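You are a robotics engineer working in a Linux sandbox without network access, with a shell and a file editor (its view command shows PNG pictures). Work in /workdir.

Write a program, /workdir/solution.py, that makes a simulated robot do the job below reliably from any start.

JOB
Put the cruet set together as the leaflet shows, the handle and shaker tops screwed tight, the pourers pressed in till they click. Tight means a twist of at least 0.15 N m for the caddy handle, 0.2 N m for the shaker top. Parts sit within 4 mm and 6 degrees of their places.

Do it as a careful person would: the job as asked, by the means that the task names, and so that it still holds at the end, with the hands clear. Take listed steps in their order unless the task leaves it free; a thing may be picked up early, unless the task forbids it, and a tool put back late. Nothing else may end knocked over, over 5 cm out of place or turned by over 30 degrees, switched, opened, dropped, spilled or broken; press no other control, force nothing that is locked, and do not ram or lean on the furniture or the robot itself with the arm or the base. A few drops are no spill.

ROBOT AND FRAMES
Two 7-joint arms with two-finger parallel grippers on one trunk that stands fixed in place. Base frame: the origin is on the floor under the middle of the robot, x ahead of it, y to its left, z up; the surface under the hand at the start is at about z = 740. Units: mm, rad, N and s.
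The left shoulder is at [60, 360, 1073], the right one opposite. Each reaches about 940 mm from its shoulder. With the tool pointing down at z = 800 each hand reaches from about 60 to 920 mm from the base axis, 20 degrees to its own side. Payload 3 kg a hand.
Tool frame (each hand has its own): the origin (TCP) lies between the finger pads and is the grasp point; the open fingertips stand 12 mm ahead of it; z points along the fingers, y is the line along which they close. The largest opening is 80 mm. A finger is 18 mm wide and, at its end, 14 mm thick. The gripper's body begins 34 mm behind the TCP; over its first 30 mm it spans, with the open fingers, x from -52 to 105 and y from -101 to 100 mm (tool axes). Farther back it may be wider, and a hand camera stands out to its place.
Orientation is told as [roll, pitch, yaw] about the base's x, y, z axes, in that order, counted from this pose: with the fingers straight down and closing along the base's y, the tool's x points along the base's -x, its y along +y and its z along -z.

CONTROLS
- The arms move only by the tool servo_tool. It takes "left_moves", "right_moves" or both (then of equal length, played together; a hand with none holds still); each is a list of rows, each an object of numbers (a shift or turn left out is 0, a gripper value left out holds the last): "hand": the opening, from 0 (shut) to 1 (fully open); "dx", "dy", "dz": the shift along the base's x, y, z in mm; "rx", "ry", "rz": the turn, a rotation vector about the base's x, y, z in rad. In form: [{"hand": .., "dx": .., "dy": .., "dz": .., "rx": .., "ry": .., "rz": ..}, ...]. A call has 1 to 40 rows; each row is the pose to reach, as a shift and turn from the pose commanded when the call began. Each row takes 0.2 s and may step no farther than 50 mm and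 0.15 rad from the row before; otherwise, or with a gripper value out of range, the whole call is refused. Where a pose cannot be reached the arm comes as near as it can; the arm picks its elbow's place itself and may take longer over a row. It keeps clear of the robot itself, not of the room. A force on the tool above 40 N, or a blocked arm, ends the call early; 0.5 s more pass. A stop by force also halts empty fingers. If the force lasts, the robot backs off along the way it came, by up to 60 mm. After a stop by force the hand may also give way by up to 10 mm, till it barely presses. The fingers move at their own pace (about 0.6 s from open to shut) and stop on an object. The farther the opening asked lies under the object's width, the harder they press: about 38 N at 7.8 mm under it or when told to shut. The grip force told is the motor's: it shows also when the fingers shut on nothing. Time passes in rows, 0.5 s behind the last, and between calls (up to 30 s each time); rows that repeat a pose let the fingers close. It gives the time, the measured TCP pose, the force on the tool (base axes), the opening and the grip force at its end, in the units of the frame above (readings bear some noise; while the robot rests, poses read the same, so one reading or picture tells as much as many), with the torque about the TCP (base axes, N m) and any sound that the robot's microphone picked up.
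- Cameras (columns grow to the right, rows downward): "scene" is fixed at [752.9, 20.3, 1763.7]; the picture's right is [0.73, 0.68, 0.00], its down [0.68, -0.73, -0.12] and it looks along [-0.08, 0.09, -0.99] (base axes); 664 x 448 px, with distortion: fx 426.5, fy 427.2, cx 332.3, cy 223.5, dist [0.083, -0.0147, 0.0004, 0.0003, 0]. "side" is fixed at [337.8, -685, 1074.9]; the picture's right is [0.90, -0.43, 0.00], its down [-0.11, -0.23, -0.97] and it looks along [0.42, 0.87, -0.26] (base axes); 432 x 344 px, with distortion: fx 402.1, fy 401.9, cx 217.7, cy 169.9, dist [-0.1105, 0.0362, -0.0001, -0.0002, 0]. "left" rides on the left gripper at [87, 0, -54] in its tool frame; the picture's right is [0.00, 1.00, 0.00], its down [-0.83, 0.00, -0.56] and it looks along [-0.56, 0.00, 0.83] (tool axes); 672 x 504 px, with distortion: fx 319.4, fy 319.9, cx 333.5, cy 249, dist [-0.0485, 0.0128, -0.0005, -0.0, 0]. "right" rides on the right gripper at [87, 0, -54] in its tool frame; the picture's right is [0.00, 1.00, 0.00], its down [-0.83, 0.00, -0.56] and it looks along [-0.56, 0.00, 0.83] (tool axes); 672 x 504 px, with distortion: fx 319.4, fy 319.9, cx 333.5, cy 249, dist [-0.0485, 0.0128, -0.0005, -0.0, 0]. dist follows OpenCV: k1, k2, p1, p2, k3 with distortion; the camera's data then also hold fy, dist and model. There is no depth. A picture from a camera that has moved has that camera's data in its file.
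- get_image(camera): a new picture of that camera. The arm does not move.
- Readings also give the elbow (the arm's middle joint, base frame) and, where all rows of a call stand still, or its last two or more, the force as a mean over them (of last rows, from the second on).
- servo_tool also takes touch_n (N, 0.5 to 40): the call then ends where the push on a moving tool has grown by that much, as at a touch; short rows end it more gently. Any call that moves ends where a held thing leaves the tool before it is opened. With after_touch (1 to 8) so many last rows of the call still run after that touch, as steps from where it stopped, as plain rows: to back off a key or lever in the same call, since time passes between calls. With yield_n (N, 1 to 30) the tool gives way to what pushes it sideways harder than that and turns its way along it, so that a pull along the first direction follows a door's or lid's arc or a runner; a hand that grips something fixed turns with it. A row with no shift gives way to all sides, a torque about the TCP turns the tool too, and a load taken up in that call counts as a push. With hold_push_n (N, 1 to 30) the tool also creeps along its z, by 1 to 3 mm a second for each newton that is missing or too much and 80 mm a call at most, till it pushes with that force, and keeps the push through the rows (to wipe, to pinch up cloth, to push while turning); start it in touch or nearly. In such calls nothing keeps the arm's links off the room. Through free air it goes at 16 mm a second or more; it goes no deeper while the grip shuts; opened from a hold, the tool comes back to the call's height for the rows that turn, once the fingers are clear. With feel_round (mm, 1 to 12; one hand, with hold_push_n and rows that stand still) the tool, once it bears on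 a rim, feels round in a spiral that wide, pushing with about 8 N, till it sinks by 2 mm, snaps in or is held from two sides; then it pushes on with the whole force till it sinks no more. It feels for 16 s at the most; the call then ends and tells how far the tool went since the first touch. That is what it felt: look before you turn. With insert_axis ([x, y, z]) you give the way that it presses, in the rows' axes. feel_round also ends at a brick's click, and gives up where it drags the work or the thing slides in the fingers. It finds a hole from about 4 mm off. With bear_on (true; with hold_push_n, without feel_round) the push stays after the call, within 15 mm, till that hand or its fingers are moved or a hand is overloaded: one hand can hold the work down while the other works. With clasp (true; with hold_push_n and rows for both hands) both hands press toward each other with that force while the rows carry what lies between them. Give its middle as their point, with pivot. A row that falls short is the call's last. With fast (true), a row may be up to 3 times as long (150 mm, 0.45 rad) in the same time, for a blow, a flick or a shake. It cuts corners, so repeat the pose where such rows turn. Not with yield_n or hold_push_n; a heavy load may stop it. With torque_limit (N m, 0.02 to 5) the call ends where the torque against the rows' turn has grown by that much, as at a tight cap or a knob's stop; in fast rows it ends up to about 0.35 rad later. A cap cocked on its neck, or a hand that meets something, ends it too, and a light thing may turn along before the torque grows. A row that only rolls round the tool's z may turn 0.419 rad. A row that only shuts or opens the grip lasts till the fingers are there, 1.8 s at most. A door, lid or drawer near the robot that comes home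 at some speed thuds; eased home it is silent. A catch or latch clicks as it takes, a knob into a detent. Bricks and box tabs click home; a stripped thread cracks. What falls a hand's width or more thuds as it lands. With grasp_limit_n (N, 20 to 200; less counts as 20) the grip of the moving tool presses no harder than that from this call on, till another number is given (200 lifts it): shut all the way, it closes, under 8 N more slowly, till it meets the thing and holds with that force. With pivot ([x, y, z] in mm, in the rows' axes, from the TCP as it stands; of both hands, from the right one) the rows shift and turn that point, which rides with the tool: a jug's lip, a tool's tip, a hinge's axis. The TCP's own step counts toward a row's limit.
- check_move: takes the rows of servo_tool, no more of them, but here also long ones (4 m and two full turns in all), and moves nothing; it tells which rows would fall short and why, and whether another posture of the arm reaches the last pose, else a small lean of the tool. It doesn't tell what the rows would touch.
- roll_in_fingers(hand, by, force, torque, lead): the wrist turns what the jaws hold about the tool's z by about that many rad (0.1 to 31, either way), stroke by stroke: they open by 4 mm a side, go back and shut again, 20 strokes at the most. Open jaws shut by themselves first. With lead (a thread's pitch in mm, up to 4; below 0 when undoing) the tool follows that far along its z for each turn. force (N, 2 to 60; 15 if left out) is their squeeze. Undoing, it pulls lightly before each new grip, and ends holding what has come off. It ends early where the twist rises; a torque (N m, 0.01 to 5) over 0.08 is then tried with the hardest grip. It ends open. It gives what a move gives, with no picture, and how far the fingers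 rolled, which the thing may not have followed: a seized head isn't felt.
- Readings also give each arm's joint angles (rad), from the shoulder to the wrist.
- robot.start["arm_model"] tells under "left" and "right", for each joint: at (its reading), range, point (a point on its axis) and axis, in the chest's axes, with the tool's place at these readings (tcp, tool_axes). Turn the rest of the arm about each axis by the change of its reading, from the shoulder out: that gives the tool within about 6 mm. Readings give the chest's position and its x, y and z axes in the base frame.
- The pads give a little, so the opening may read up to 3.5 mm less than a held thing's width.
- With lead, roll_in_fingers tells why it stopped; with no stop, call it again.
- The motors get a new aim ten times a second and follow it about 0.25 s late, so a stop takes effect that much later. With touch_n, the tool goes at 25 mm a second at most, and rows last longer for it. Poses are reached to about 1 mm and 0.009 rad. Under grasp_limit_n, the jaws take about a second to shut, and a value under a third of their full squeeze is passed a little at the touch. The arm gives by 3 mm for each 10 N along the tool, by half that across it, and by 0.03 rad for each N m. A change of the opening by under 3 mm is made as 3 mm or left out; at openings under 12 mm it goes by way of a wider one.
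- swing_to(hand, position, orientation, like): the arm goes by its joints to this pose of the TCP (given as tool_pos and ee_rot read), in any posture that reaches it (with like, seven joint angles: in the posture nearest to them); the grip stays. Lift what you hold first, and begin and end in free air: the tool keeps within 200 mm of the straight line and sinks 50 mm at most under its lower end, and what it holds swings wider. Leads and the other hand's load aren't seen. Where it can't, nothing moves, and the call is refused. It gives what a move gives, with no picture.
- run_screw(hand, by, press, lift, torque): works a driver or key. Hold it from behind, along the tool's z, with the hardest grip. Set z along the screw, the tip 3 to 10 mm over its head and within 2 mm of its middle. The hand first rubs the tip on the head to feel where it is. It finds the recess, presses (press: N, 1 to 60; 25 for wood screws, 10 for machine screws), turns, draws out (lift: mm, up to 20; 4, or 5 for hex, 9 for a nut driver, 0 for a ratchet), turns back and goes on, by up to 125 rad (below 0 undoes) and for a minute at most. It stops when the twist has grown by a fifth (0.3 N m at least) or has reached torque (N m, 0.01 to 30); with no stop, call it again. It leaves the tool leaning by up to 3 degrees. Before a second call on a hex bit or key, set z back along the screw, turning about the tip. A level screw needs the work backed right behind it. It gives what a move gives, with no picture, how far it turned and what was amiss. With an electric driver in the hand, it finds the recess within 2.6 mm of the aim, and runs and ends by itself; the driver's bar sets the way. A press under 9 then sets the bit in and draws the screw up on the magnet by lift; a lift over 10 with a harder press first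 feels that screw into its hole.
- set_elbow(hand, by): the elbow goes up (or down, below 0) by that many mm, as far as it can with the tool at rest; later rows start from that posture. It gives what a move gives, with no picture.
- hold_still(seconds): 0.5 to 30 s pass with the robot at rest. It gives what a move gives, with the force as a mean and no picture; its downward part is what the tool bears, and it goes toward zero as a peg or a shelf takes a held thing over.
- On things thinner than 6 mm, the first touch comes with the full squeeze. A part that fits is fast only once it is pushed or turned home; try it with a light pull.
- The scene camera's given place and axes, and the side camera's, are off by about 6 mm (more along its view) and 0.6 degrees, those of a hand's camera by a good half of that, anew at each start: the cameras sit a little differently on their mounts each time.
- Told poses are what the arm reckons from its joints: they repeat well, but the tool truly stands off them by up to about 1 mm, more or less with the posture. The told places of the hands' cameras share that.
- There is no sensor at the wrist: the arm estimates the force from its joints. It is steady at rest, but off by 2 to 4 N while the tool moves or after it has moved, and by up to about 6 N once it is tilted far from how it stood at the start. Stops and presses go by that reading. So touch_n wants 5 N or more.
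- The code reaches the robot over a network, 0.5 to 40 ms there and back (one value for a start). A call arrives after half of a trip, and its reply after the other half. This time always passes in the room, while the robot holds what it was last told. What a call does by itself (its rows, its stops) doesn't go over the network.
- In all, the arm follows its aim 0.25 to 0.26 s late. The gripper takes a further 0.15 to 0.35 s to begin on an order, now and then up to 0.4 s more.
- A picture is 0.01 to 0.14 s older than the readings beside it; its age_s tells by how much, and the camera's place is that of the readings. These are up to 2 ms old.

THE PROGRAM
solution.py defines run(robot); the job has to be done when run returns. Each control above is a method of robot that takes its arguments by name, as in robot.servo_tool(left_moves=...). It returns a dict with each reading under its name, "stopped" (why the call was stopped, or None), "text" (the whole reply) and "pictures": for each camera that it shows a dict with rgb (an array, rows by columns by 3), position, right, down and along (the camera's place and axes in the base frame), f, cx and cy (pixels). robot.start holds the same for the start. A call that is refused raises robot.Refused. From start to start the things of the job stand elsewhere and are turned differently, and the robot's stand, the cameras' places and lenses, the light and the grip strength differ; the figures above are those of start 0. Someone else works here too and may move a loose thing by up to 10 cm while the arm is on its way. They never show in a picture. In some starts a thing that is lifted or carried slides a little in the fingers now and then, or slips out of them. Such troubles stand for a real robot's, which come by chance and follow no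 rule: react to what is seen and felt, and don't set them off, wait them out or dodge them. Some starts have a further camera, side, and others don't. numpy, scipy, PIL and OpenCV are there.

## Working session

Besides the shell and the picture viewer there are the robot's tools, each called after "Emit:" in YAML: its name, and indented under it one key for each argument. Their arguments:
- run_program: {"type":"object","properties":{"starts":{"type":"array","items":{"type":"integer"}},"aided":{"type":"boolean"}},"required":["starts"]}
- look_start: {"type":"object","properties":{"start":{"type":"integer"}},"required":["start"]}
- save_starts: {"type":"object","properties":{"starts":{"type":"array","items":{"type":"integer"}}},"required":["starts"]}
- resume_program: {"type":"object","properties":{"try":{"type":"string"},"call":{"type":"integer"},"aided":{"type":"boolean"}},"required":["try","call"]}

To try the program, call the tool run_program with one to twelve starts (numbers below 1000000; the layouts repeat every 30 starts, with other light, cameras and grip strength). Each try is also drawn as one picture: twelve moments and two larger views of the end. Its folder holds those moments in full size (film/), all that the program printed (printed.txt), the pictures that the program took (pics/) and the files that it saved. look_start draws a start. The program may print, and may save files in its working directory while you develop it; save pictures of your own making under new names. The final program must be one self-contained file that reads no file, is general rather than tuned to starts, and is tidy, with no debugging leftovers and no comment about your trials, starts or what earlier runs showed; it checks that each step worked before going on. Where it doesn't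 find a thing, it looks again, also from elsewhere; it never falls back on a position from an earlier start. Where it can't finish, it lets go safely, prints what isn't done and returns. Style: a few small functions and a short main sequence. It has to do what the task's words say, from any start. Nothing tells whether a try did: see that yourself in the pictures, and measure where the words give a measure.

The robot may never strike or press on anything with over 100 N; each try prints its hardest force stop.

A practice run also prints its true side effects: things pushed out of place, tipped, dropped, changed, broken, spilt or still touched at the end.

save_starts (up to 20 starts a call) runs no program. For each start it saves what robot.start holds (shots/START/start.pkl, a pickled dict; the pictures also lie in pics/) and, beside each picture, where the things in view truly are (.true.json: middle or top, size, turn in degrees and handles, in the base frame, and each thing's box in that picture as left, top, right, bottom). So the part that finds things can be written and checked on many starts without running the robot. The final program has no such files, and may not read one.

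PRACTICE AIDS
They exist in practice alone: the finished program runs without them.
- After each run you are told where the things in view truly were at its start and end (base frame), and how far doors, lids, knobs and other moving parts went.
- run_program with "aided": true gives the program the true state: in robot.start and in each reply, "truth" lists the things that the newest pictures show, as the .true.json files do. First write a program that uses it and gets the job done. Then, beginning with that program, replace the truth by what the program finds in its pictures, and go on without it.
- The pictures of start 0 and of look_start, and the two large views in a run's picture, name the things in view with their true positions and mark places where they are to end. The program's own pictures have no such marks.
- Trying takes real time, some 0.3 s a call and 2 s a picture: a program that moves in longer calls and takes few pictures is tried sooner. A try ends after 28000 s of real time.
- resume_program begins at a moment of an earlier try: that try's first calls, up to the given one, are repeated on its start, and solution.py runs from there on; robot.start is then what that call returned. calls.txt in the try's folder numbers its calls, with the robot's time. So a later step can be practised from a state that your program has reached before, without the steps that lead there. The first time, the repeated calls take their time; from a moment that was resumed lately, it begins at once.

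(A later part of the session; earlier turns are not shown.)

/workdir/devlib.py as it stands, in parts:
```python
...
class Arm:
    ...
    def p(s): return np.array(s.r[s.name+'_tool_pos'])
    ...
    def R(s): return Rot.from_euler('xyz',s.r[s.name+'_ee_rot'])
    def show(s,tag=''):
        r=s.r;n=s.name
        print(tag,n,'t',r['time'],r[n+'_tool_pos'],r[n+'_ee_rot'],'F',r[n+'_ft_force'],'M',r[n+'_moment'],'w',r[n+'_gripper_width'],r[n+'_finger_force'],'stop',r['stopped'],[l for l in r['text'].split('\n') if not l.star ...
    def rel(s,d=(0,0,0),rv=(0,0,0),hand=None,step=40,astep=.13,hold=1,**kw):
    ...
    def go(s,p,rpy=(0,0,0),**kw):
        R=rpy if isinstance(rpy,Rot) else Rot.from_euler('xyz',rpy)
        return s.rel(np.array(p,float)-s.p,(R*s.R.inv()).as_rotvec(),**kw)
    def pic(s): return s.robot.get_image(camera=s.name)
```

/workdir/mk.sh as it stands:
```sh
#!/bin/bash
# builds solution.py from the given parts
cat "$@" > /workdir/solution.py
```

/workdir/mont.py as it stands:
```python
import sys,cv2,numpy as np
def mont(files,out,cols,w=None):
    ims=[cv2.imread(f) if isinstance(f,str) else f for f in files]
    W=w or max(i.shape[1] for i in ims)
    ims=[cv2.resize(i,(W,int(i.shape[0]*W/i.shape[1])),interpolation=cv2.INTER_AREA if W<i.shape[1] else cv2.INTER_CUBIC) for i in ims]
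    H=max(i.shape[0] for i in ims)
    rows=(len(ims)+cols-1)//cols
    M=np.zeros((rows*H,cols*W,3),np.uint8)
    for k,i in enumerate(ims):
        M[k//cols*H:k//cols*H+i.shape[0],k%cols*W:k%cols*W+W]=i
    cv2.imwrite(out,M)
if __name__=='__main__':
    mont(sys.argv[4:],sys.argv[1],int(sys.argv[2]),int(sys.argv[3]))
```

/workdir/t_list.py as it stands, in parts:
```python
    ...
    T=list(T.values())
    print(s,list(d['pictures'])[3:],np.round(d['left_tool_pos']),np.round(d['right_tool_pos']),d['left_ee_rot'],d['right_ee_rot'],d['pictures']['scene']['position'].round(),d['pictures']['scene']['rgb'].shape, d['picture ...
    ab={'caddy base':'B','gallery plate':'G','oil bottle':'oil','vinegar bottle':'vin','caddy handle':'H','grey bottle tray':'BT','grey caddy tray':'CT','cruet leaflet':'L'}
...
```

View /workdir/v/a.png

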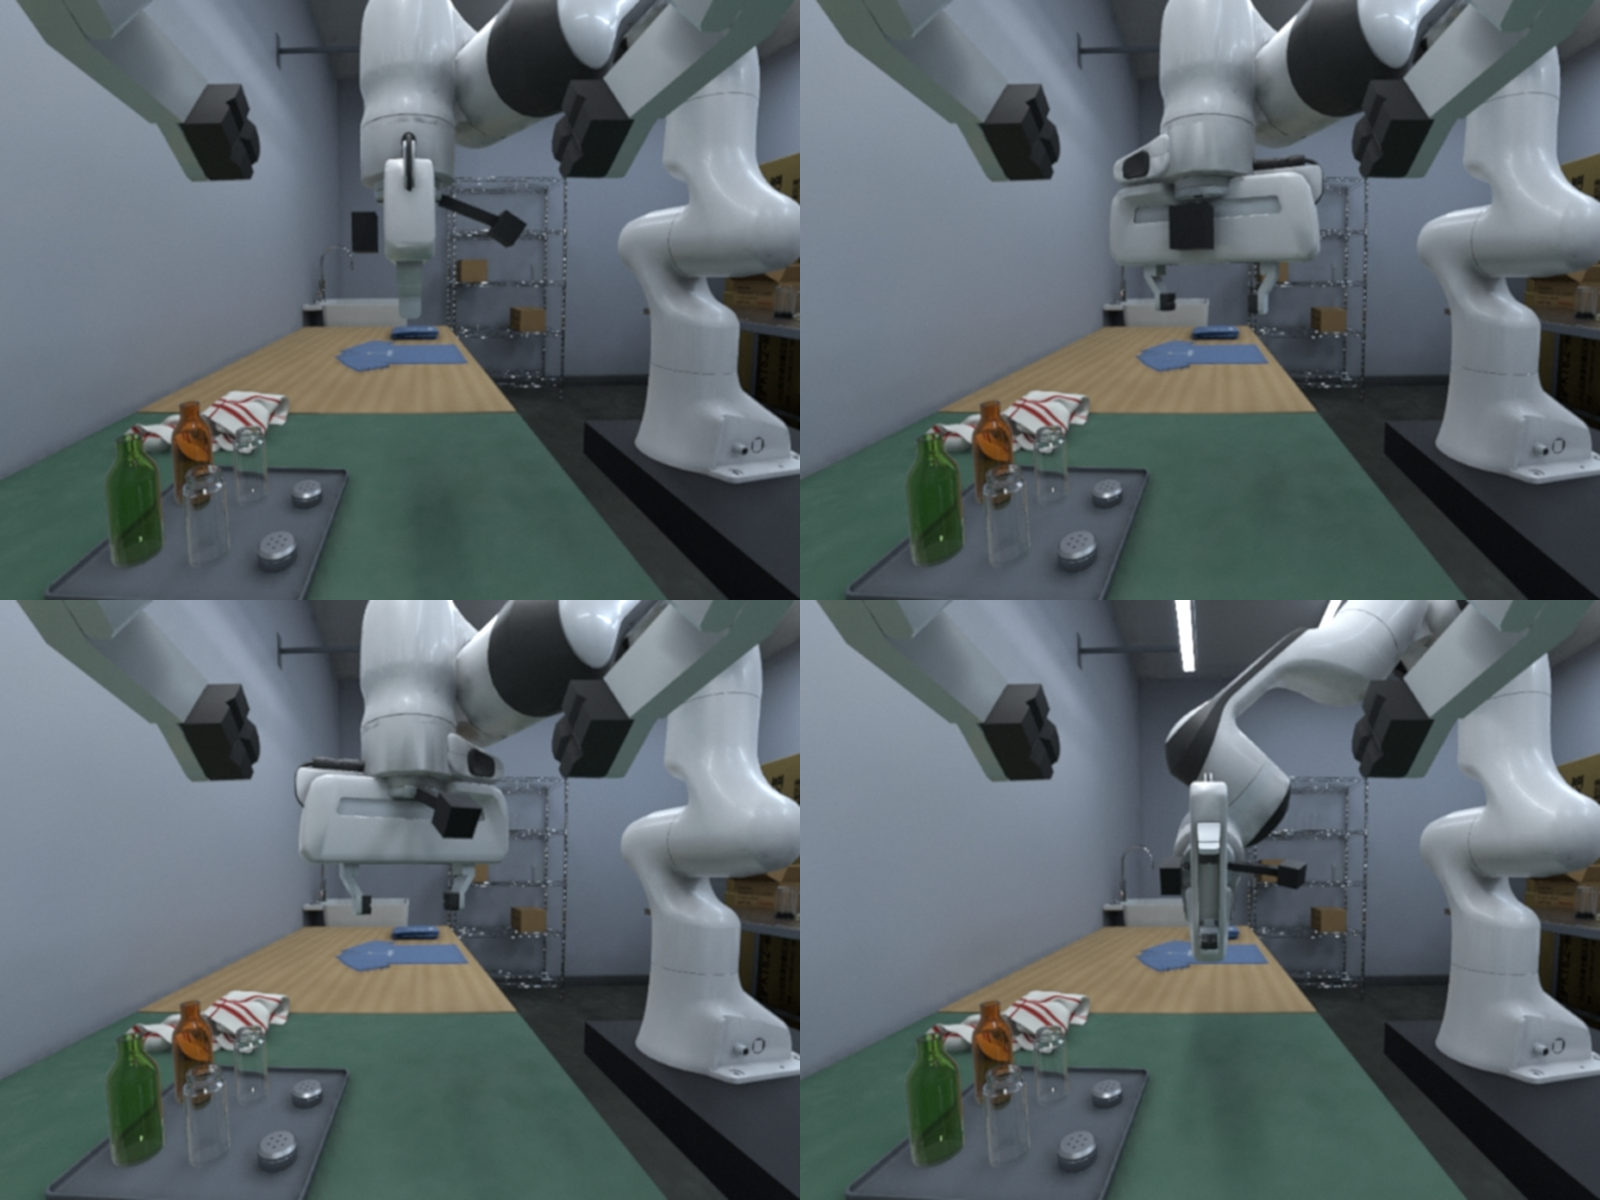

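View /workdir/v/b.png

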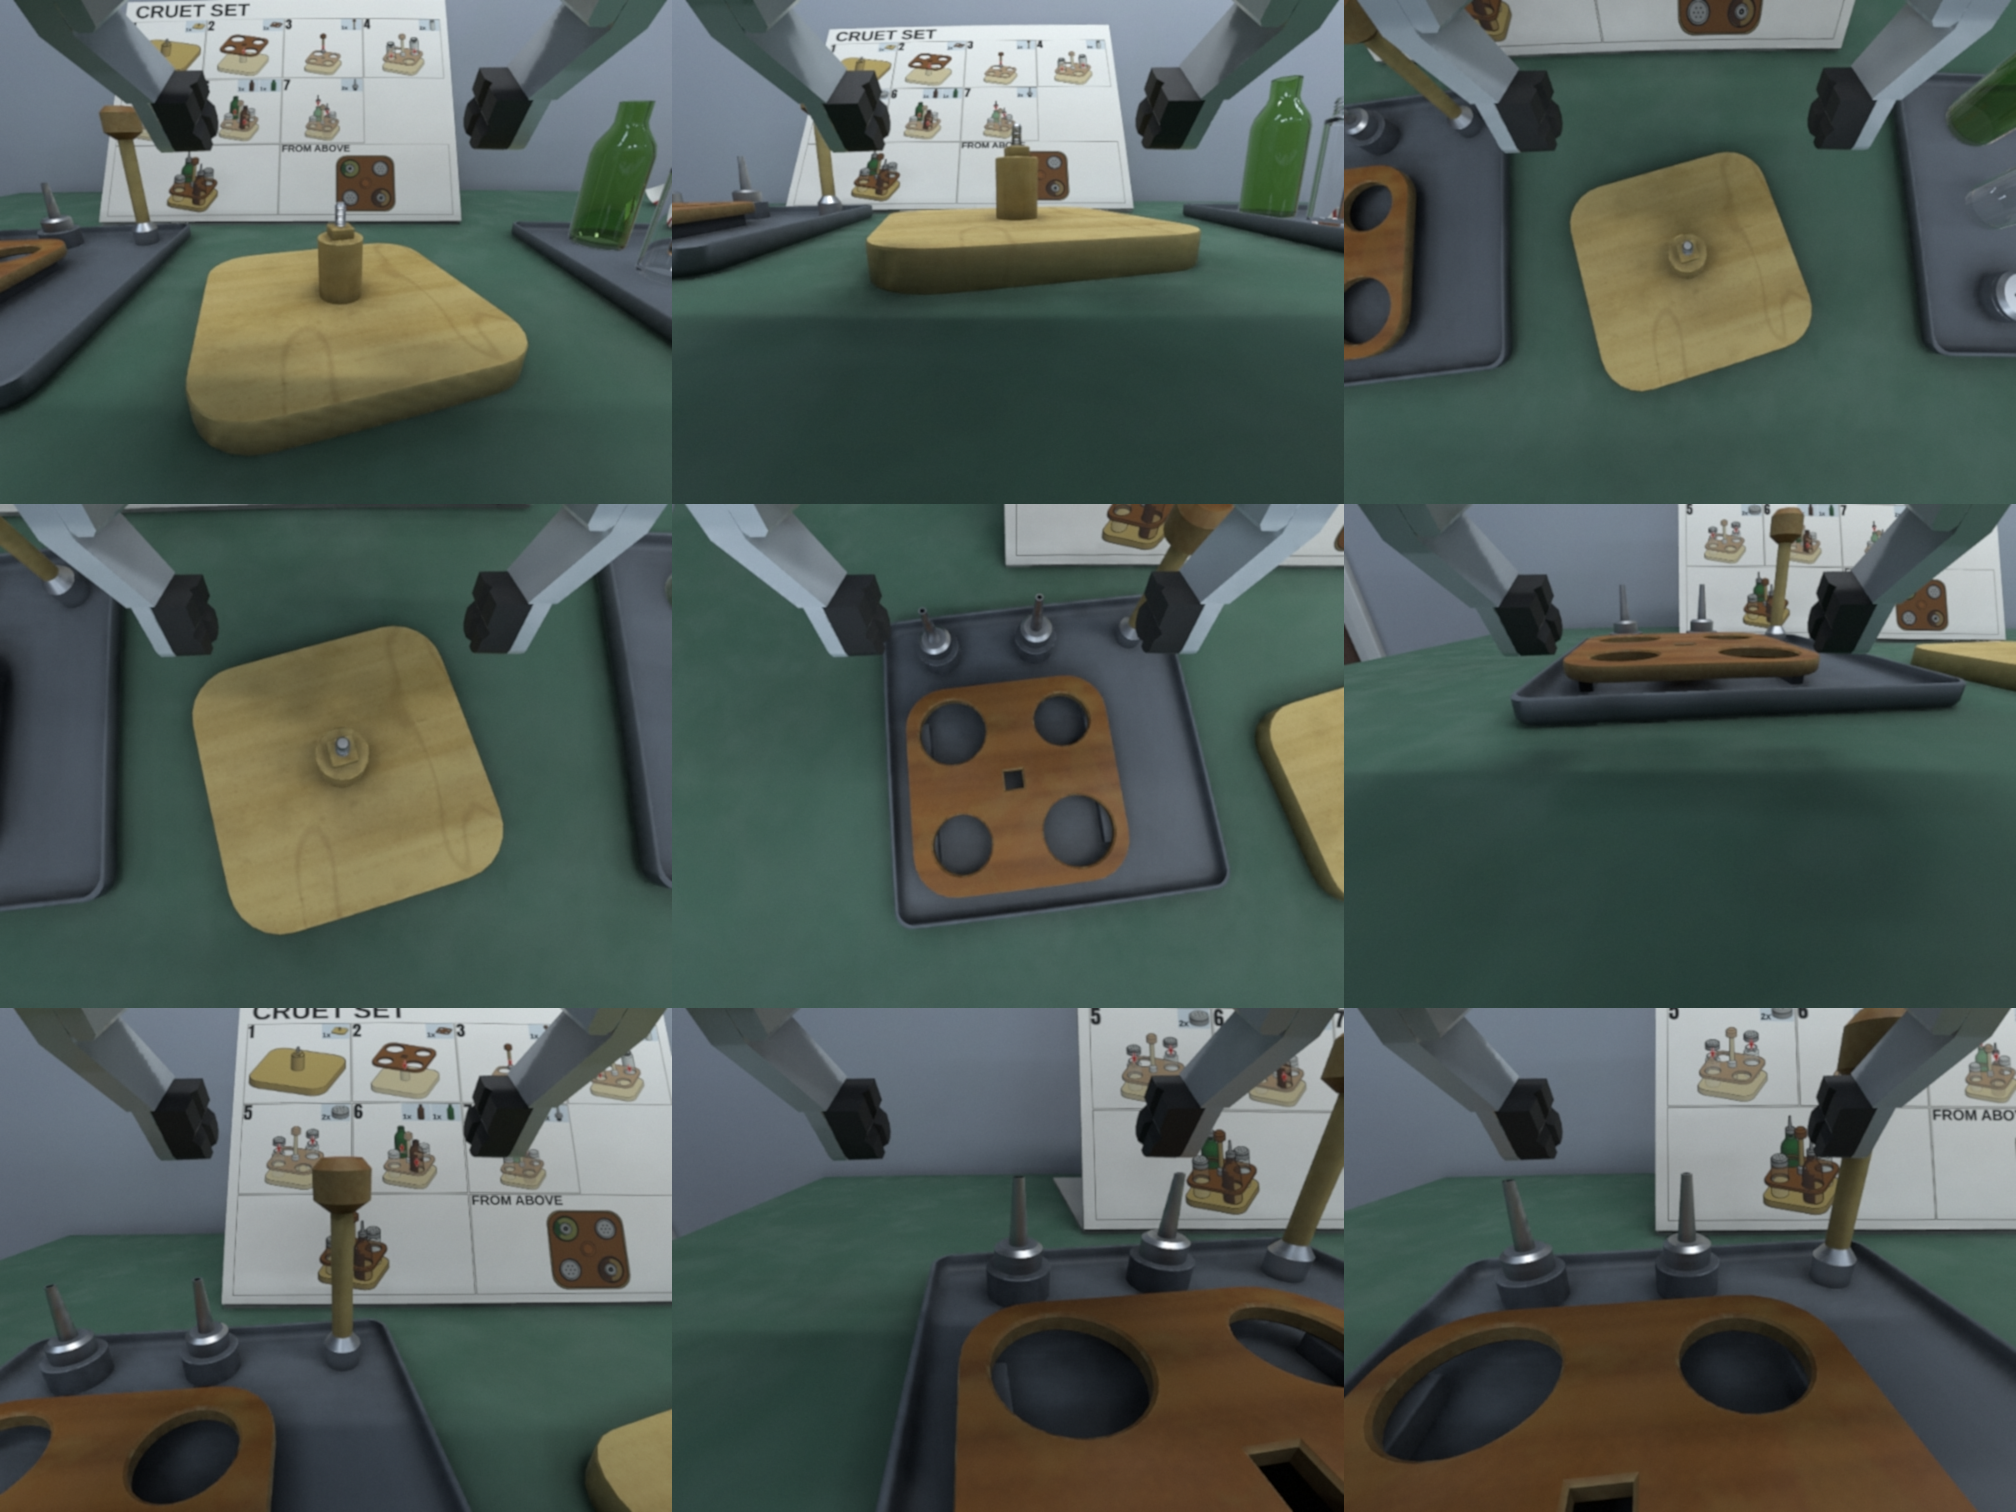

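View /workdir/v/c.png

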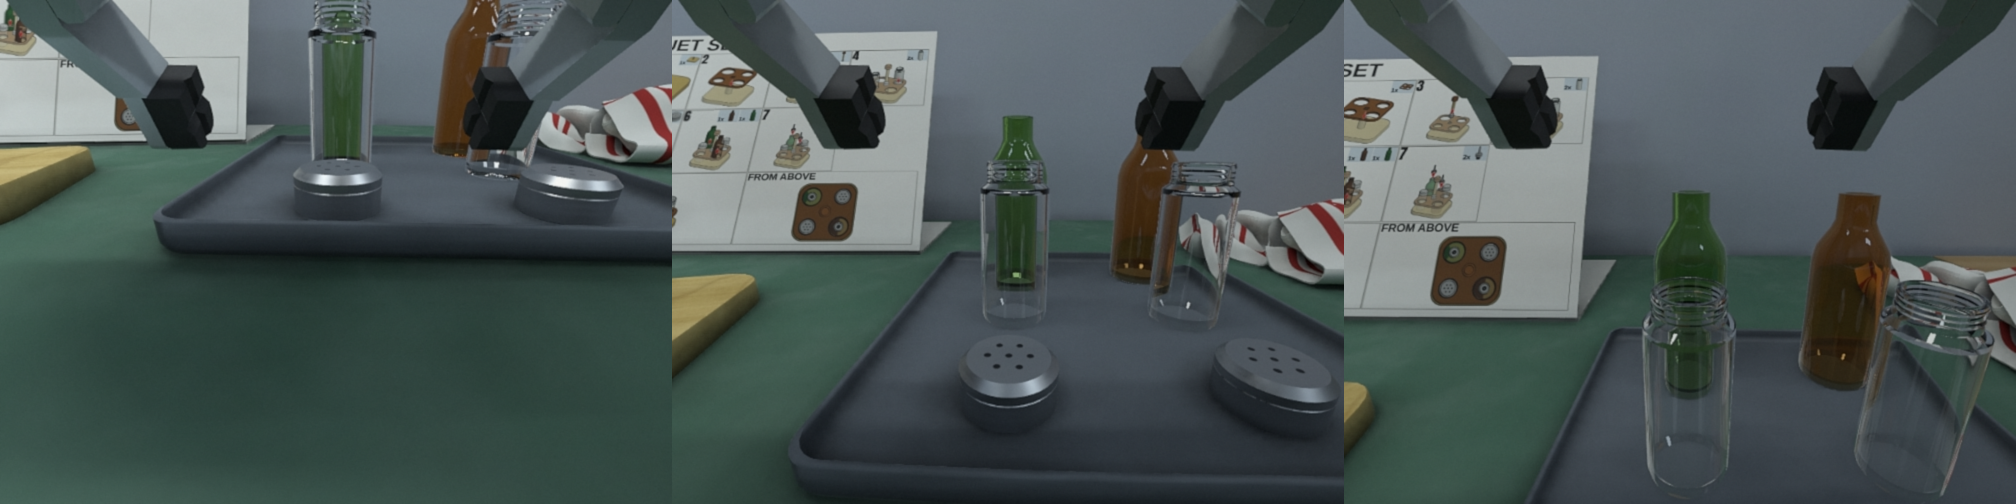

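```bash
cd /workdir; cat > tools.py <<'E'
import cv2,json,numpy as np
from mont import mont
def load(f):
    c=json.load(open(f.replace('.png','.json')))
    for k in('position','right','down','along','dist'): c[k]=np.array(c[k],float)
    c['rgb']=cv2.imread(f)[...,::-1].copy(); return c
def proj(c,P):
    q=(np.asarray(P,float)-c['position'])@np.array([c['right'],c['down'],c['along']]).T
    x=q[...,0]/q[...,2];y=q[...,1]/q[...,2];r=x*x+y*y;k1,k2,p1,p2,k3=c['dist']
    s=1+k1*r+k2*r*r+k3*r**3
    return np.stack([c['f']*(x*s+2*p1*x*y+p2*(r+2*x*x))+c['cx'],c['fy']*(y*s+p1*(r+2*y*y)+2*p2*x*y)+c['cy']],-1)
def rect(c,o,u,v,ur,vr,sc=4,grid=10,gain=1.3):
    a=np.arange(ur[0],ur[1],1/sc);b=np.arange(vr[1],vr[0],-1/sc)
    A,B=np.meshgrid(a,b)
    uv=proj(c,np.array(o,float)+A[...,None]*np.array(u,float)+B[...,None]*np.array(v,float)).astype(np.float32)
    im=cv2.remap(c['rgb'],uv[...,0],uv[...,1],cv2.INTER_CUBIC)[...,::-1]
    im=np.clip(im*gain,0,255).astype(np.uint8).copy()
    if grid:
        ov=im.copy()
        for x in range(int(np.ceil(ur[0]/grid))*grid,int(ur[1]),grid):
            X=int(round((x-ur[0])*sc));cv2.line(ov,(X,0),(X,len(b)),(255,255,0),1);cv2.putText(im,str(x),(X+1,10),0,.35,(0,255,255),1);cv2.putText(ov,str(x),(X+1,10),0,.35,(0,255,255),1)
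        for y in range(int(np.ceil(vr[0]/grid))*grid,int(vr[1]),grid):
            Y=int(round((vr[1]-y)*sc));cv2.line(ov,(0,Y),(len(a),Y),(255,255,0),1);cv2.putText(im,str(y),(0,Y-1),0,.35,(0,255,255),1);cv2.putText(ov,str(y),(0,Y-1),0,.35,(0,255,255),1)
        im=cv2.addWeighted(im,.7,ov,.3,0)
    return im
def side(c,xy,ur,zr,**k):
    d=np.r_[np.array(xy)-c['position'][:2],0];d/=np.linalg.norm(d)
    return rect(c,[*xy,0],[d[1],-d[0],0],[0,0,1],ur,zr,**k)
def hcat(ims,out=None):
    H=max(i.shape[0] for i in ims)
    M=np.hstack([np.pad(i,((0,H-i.shape[0]),(0,4),(0,0))) for i in ims])
    if out: cv2.imwrite(out,M)
    return M
def vcat(ims,out=None):
    W=max(i.shape[1] for i in ims)
    M=np.vstack([np.pad(i,((0,4),(0,W-i.shape[1]),(0,0))) for i in ims])
    if out: cv2.imwrite(out,M)
    return M
E
python3 - <<'E'
from tools import *
P='runs/004_start0/pics/'
a=side(load(P+'025_left.png'),(659,102),(-25,25),(735,875),sc=6)
b=side(load(P+'039_left.png'),(779,284),(-25,25),(735,875),sc=6)
c=side(load(P+'043_left.png'),(771,360),(-25,25),(735,875),sc=6)
d=side(load(P+'050_right.png'),(703,-137),(-25,25),(735,875),sc=6)
e=side(load(P+'053_right.png'),(774,-239),(-30,30),(735,875),sc=6)
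f=side(load(P+'048_right.png'),(632,-134),(-25,25),(735,875),sc=6)
hcat([a,b,c,d,e,f],'v/a.png')
def top(f,xy,z,yaw,r,sc):
    a=np.radians(yaw);return rect(load(P+f),[*xy,z],[np.cos(a),np.sin(a),0],[-np.sin(a),np.cos(a),0],(-r,r),(-r,r),sc=sc)
g=top('033_left.png',(661,377),763,-83,80,4)
h=top('029_left.png',(659,102),756,106,80,4)
k=rect(load(P+'005_left.png'),[500,-150,1000],[-1,0,0],[0,0,1],(-70,120),(-20,140),sc=3.5)
hcat([g,h,k],'v/b.png')
E
```

```text
(no output)
```

View /workdir/v/a.png

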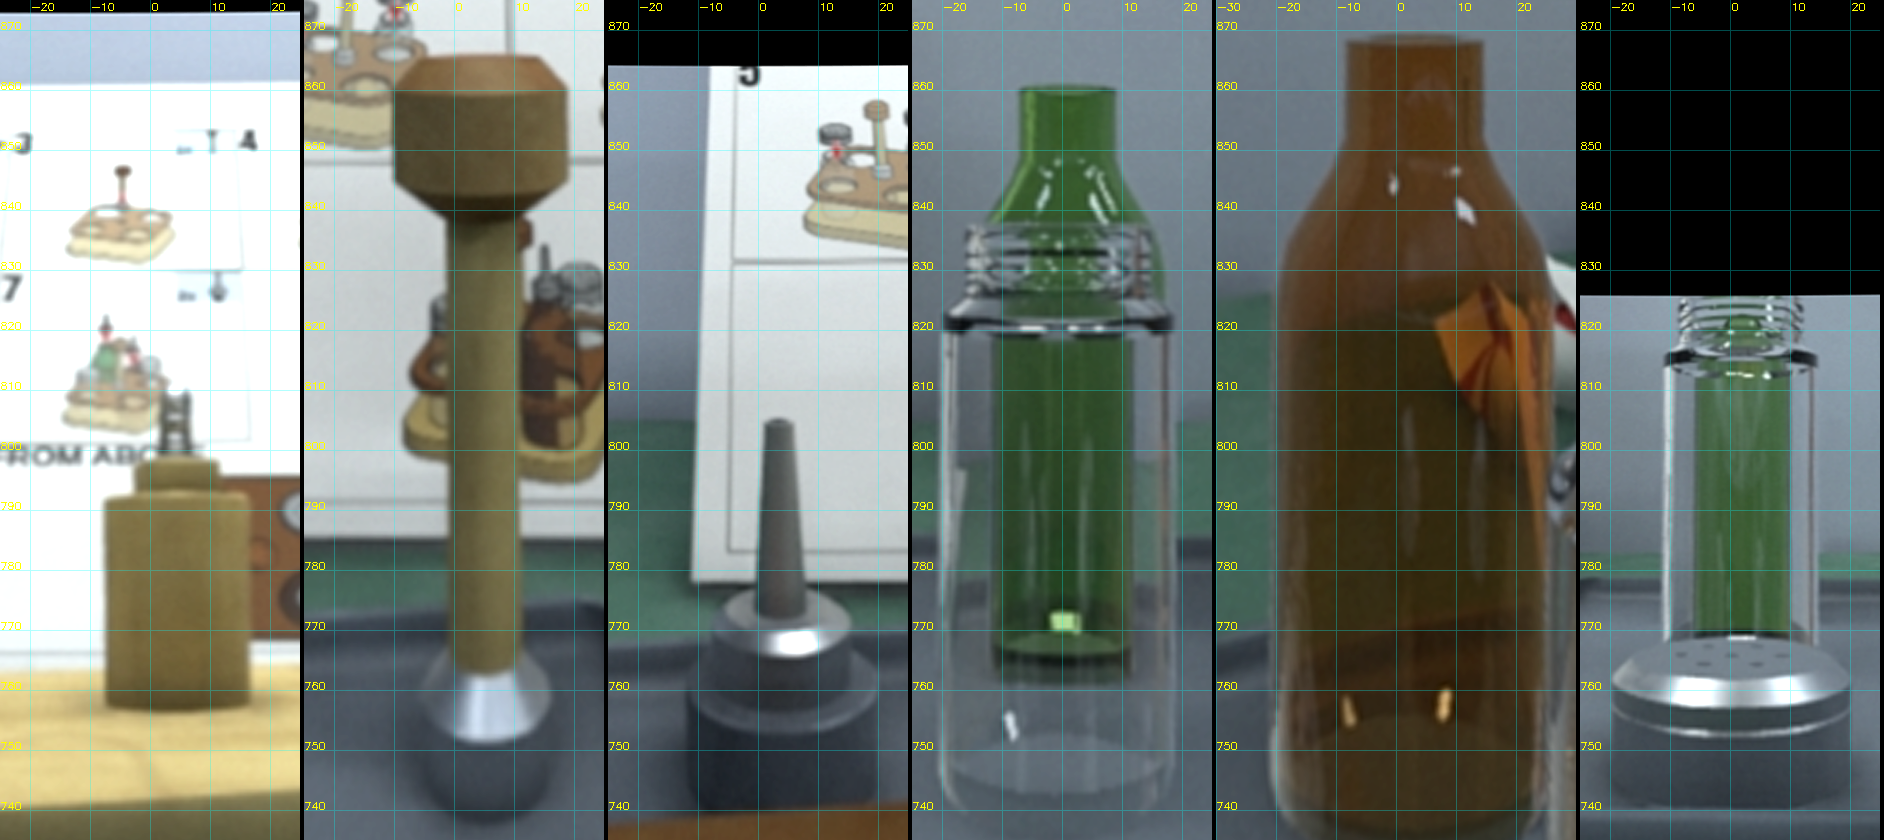

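View /workdir/v/b.png

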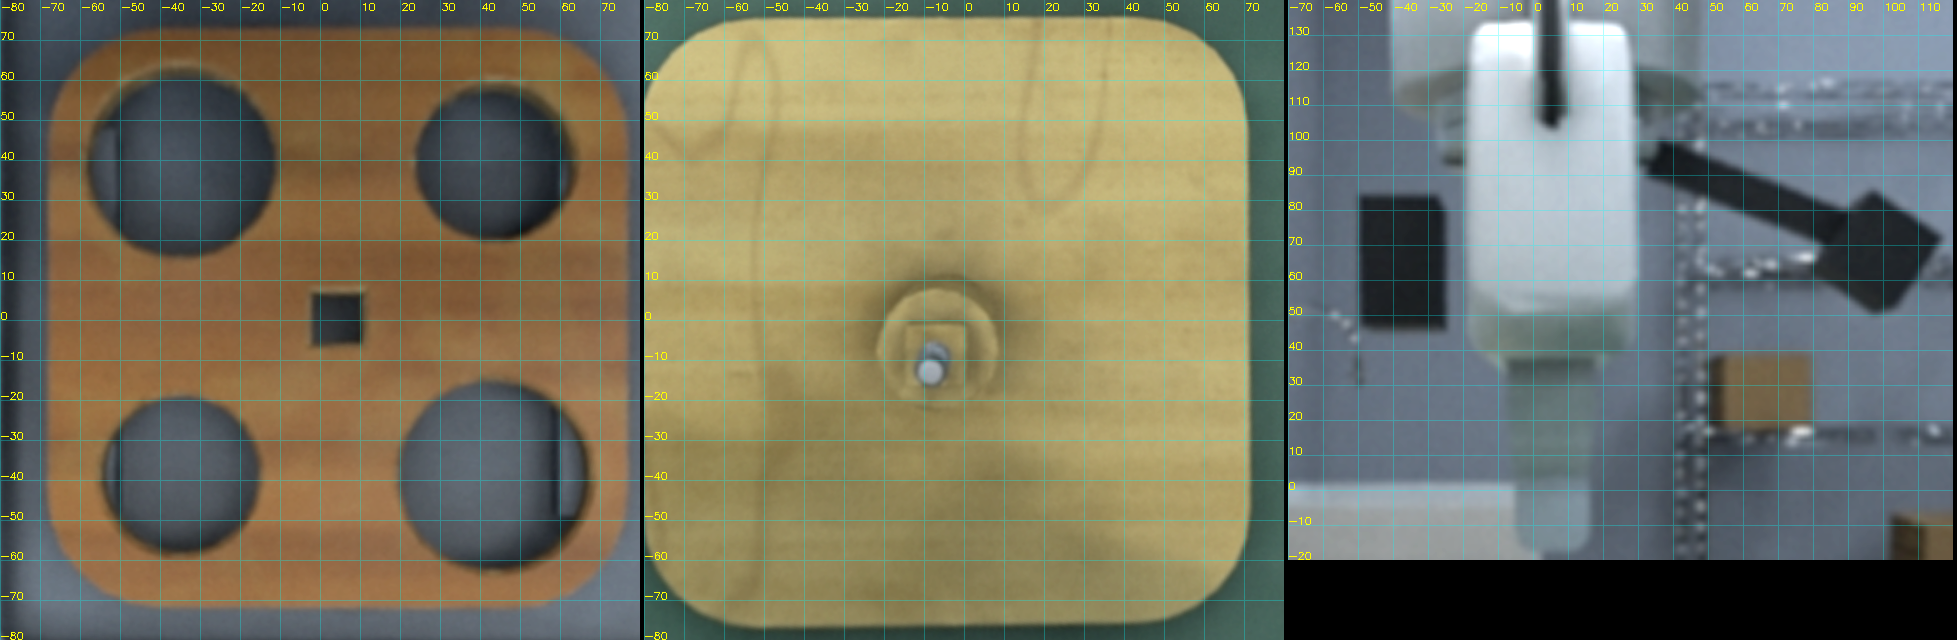

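```bash
cd /workdir
python3 - <<'E'
import json,glob,numpy as np,pickle
from tools import *
for s in range(30):
    T={}
    for f in glob.glob(f'shots/{s}/pics/*.true.json'):
        for t in json.load(open(f))['things']: T[(t['name'],tuple(t.get('centre',[0])))]=t
    T=list(T.values())
    def far(n,sh): return int(max([np.hypot(t['centre'][0]-60,t['centre'][1]-sh) for t in T if t['name']==n] or [0]))
    d=pickle.load(open(f'shots/{s}/start.pkl','rb'))
    b=[t for t in T if t['name']=='caddy base'][0]['centre']
    g=[t for t in T if t['name']=='gallery plate'][0]['centre']
    caps=sorted([t['centre'] for t in T if t['name']=='shaker top'],key=lambda c:-c[1])
    print(s,'base L/R',far('caddy base',360),far('caddy base',-360),'plate',far('gallery plate',360),'handle',far('caddy handle',360),'pourer',far('pourer',360),'jar',far('shaker jar',-360),'oil',far('oil bottle',-360),'vin',far('vinegar bottle',-360),'cap',far('shaker top',-360),'b',b[:2],'g',g[:2],'cap',caps[0][:2],d['pictures']['scene']['f'],d['pictures']['right']['f'],d['pictures']['right']['cx'])
ims=[]
for s in (1,4,10,20,21,28):
    ims.append(rect(load(f'shots/{s}/pics/000_scene.png'),[0,0,740],[0,-1,0],[1,0,0],(-700,700),(100,1200),sc=.45,grid=100,gain=1.1))
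vcat([hcat(ims[:3]),hcat(ims[3:])],'v/a.png')
E
```

```text
0 base L/R 652 756 plate 601 handle 723 pourer 711 jar 680 oil 751 vin 724 cap 615 b [659.0, 102.0] g [661.0, 377.0] cap [632.0, -134.0] 426.5 319.4 333.5
1 base L/R 778 858 plate 648 handle 738 pourer 764 jar 703 oil 776 vin 767 cap 632 b [791.0, 91.0] g [708.0, 363.0] cap [657.0, -151.0] 591.2 319.4 333.5
2 base L/R 744 711 plate 651 handle 796 pourer 761 jar 690 oil 762 vin 741 cap 622 b [692.0, -34.0] g [696.0, 220.0] cap [663.0, -204.0] 570.9 319.4 333.5
3 base L/R 621 604 plate 549 handle 675 pourer 660 jar 598 oil 670 vin 655 cap 529 b [556.0, -14.0] g [600.0, 257.0] cap [571.0, -221.0] 520.1 319.4 333.5
4 base L/R 655 718 plate 587 handle 720 pourer 699 jar 652 oil 723 vin 701 cap 585 b [643.0, 60.0] g [647.0, 362.0] cap [604.0, -143.0] 591.2 319.4 333.5
5 base L/R 633 726 plate 546 handle 667 pourer 656 jar 636 oil 706 vin 678 cap 571 b [632.0, 88.0] g [606.0, 370.0] cap [573.0, -108.0] 591.2 319.4 333.5
6 base L/R 785 741 plate 660 handle 790 pourer 772 jar 684 oil 758 vin 752 cap 615 b [732.0, -46.0] g [710.0, 240.0] cap [660.0, -225.0] 591.2 319.4 333.5
7 base L/R 678 791 plate 641 handle 760 pourer 752 jar 742 oil 814 vin 790 cap 676 b [693.0, 115.0] g [701.0, 394.0] cap [669.0, -66.0] 590.9 319.4 333.5
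8 base L/R 662 709 plate 555 handle 675 pourer 665 jar 627 oil 698 vin 676 cap 560 b [643.0, 45.0] g [613.0, 311.0] cap [583.0, -159.0] 591.2 319.4 333.5
9 base L/R 652 751 plate 599 handle 718 pourer 708 jar 672 oil 741 vin 710 cap 607 b [657.0, 97.0] g [659.0, 357.0] cap [621.0, -126.0] 591.2 319.4 333.5
10 base L/R 659 717 plate 584 handle 712 pourer 696 jar 655 oil 728 vin 715 cap 585 b [645.0, 55.0] g [644.0, 362.0] cap [608.0, -153.0] 537.9 319.4 333.5
11 base L/R 707 802 plate 689 handle 800 pourer 800 jar 769 oil 842 vin 828 cap 700 b [718.0, 99.0] g [746.0, 433.0] cap [708.0, -95.0] 591.2 319.4 333.5
12 base L/R 704 812 plate 650 handle 760 pourer 761 jar 733 oil 803 vin 775 cap 668 b [720.0, 114.0] g [710.0, 390.0] cap [667.0, -81.0] 591.2 319.4 333.5
13 base L/R 623 633 plate 544 handle 677 pourer 655 jar 617 oil 689 vin 669 cap 550 b [575.0, 9.0] g [600.0, 293.0] cap [580.0, -180.0] 496.4 319.4 333.5
14 base L/R 826 800 plate 655 handle 789 pourer 766 jar 688 oil 762 vin 762 cap 616 b [789.0, -29.0] g [708.0, 261.0] cap [663.0, -230.0] 558.3 319.4 333.5
15 base L/R 710 692 plate 656 handle 788 pourer 769 jar 706 oil 780 vin 769 cap 637 b [662.0, -17.0] g [710.0, 265.0] cap [680.0, -212.0] 549.0 319.4 333.5
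16 base L/R 693 713 plate 645 handle 780 pourer 758 jar 712 oil 785 vin 771 cap 643 b [664.0, 19.0] g [703.0, 298.0] cap [673.0, -165.0] 520.8 319.4 333.5
17 base L/R 644 703 plate 600 handle 718 pourer 709 jar 664 oil 734 vin 705 cap 598 b [628.0, 55.0] g [660.0, 340.0] cap [613.0, -130.0] 468.4 319.4 333.5
18 base L/R 587 755 plate 554 handle 633 pourer 671 jar 656 oil 725 vin 692 cap 592 b [611.0, 157.0] g [609.0, 439.0] cap [574.0, -65.0] 457.8 319.4 333.5
19 base L/R 744 785 plate 647 handle 753 pourer 760 jar 698 oil 772 vin 767 cap 628 b [734.0, 44.0] g [707.0, 343.0] cap [667.0, -198.0] 437.4 319.4 333.5
20 base L/R 666 756 plate 643 handle 763 pourer 753 jar 719 oil 790 vin 763 cap 653 b [669.0, 89.0] g [703.0, 374.0] cap [662.0, -105.0] 591.2 319.4 333.5
21 base L/R 750 822 plate 638 handle 759 pourer 748 jar 710 oil 781 vin 758 cap 643 b [756.0, 79.0] g [698.0, 354.0] cap [655.0, -115.0] 591.2 319.4 333.5
22 base L/R 753 728 plate 607 handle 736 pourer 718 jar 639 oil 714 vin 712 cap 569 b [707.0, -26.0] g [662.0, 282.0] cap [618.0, -248.0] 434.1 319.4 333.5
23 base L/R 634 711 plate 599 handle 715 pourer 709 jar 645 oil 717 vin 698 cap 577 b [625.0, 72.0] g [659.0, 340.0] cap [606.0, -171.0] 431.2 319.4 333.5
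24 base L/R 741 683 plate 671 handle 806 pourer 783 jar 693 oil 765 vin 748 cap 625 b [673.0, -58.0] g [710.0, 190.0] cap [677.0, -259.0] 586.2 319.4 333.5
25 base L/R 653 719 plate 591 handle 718 pourer 702 jar 677 oil 749 vin 727 cap 610 b [642.0, 63.0] g [651.0, 357.0] cap [627.0, -134.0] 530.4 319.4 333.5
26 base L/R 631 710 plate 552 handle 668 pourer 661 jar 625 oil 694 vin 665 cap 560 b [623.0, 73.0] g [612.0, 356.0] cap [570.0, -127.0] 457.9 319.4 333.5
27 base L/R 777 886 plate 694 handle 803 pourer 806 jar 778 oil 848 vin 820 cap 712 b [801.0, 126.0] g [753.0, 406.0] cap [706.0, -60.0] 517.2 319.4 333.5
28 base L/R 594 607 plate 554 handle 664 pourer 666 jar 604 oil 675 vin 652 cap 537 b [541.0, 11.0] g [613.0, 322.0] cap [563.0, -170.0] 591.2 319.4 333.5
29 base L/R 694 701 plate 554 handle 668 pourer 664 jar 609 oil 680 vin 656 cap 544 b [658.0, 6.0] g [611.0, 301.0] cap [573.0, -178.0] 567.2 319.4 333.5
```

View /workdir/v/a.png

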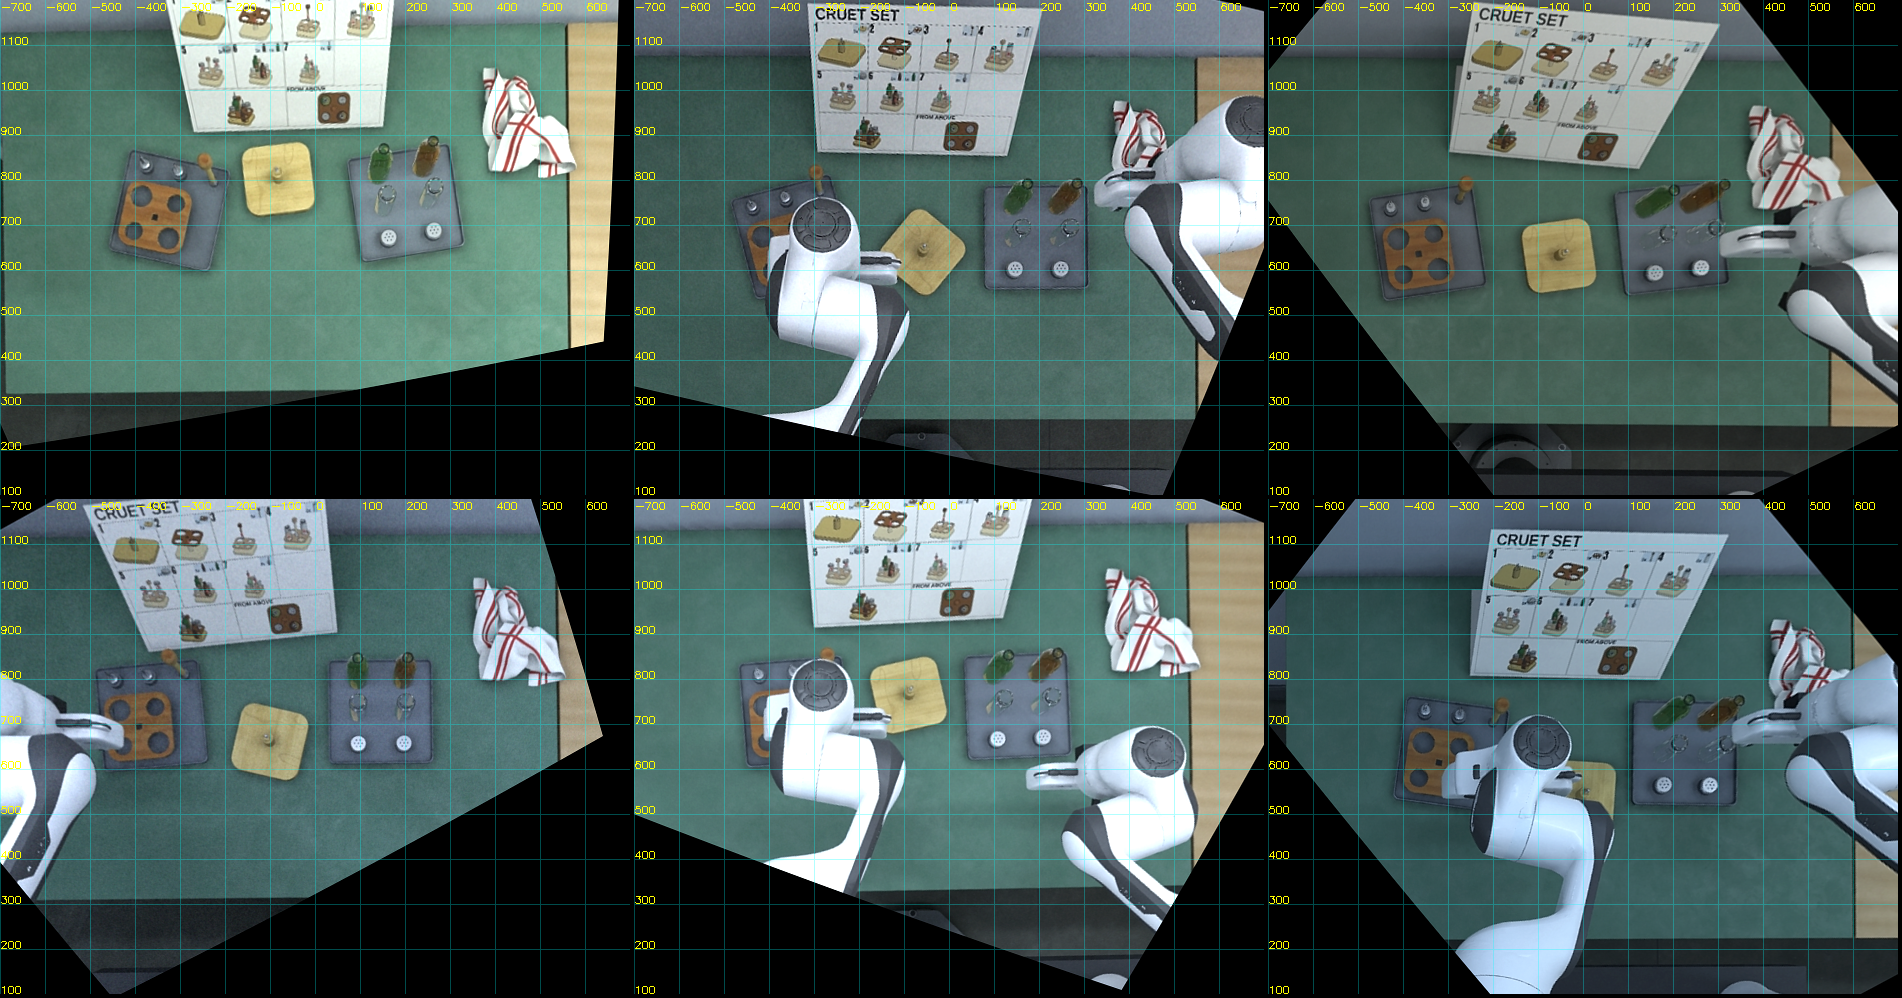

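```bash
cd /workdir; cat >> devlib.py <<'E'
def truth(robot,cam='scene',pr=()):
    T={}
    for t in robot.get_image(camera=cam)['truth']:
        T.setdefault(t['name'],[]).append(t)
        if any(k in t['name'] for k in pr): print('   TRUE',{k:v for k,v in t.items() if k not in('box','size')})
    return T
def wrap(a,m): return (a+m/2)%m-m/2
E
sed -i "s/not l.startswith(('left_','right_','time','chest'))/not l.startswith(('left_','right_','time','chest','left joints','right joints'))/" devlib.py
cat > e2.py <<'E'
def run(robot):
    L=Arm(robot,'left');R=Arm(robot,'right')
    R.go([400,-450,1050]);L.go([400,450,1050])
    T=truth(robot,pr=('base','plate'))
    b=T['caddy base'][0];p=np.array(b['centre'])
    yaw=wrap(np.radians(b['yaw']-45),np.pi/2)
    L.go([p[0],p[1],880],(0,0,yaw),hand=.6)
    T=truth(robot,'left',pr=('base',))
    L.go([p[0],p[1],786],(0,0,yaw));L.rel(hand=0,hold=0)
    L.rel([0,0,10]);L.pic()
    W=np.array([470,30])
    L.go([*W,796]);L.go([*W,796]);L.rel([0,0,-14],touch_n=6,step=3);L.rel(hand=.6,hold=0)
    L.go([*W,900]);T2=truth(robot,'left',pr=('base',))
    L.go([*W,950])
    T=truth(robot,pr=('base','plate'))
    g=T['gallery plate'][0];p=np.array(g['centre'])
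    yaw=np.radians(g['yaw']+90-45)   # closing line through the big holes
    L.go([p[0],p[1],950],(0,0,yaw),hand=1.);L.go([p[0],p[1],800],(0,0,yaw));L.pic()
    L.go([p[0],p[1],760],(0,0,yaw),touch_n=8);L.pic();L.rel(hand=0,hold=0);L.rel([0,0,100]);truth(robot,'left',pr=('plate',))
    L.go([*W,860]);L.go([*W,820]);L.go([*W,820]);truth(robot,'left',pr=('plate','base'))
    L.rel([0,0,-30],touch_n=8,step=3);truth(robot,'left',pr=('plate','base'))
    L.rel(hand=1,hold=0);L.rel([0,0,100]);truth(robot,'left',pr=('plate','base'))
E
./mk.sh devlib.py e2.py
```

```text
(no output)
```

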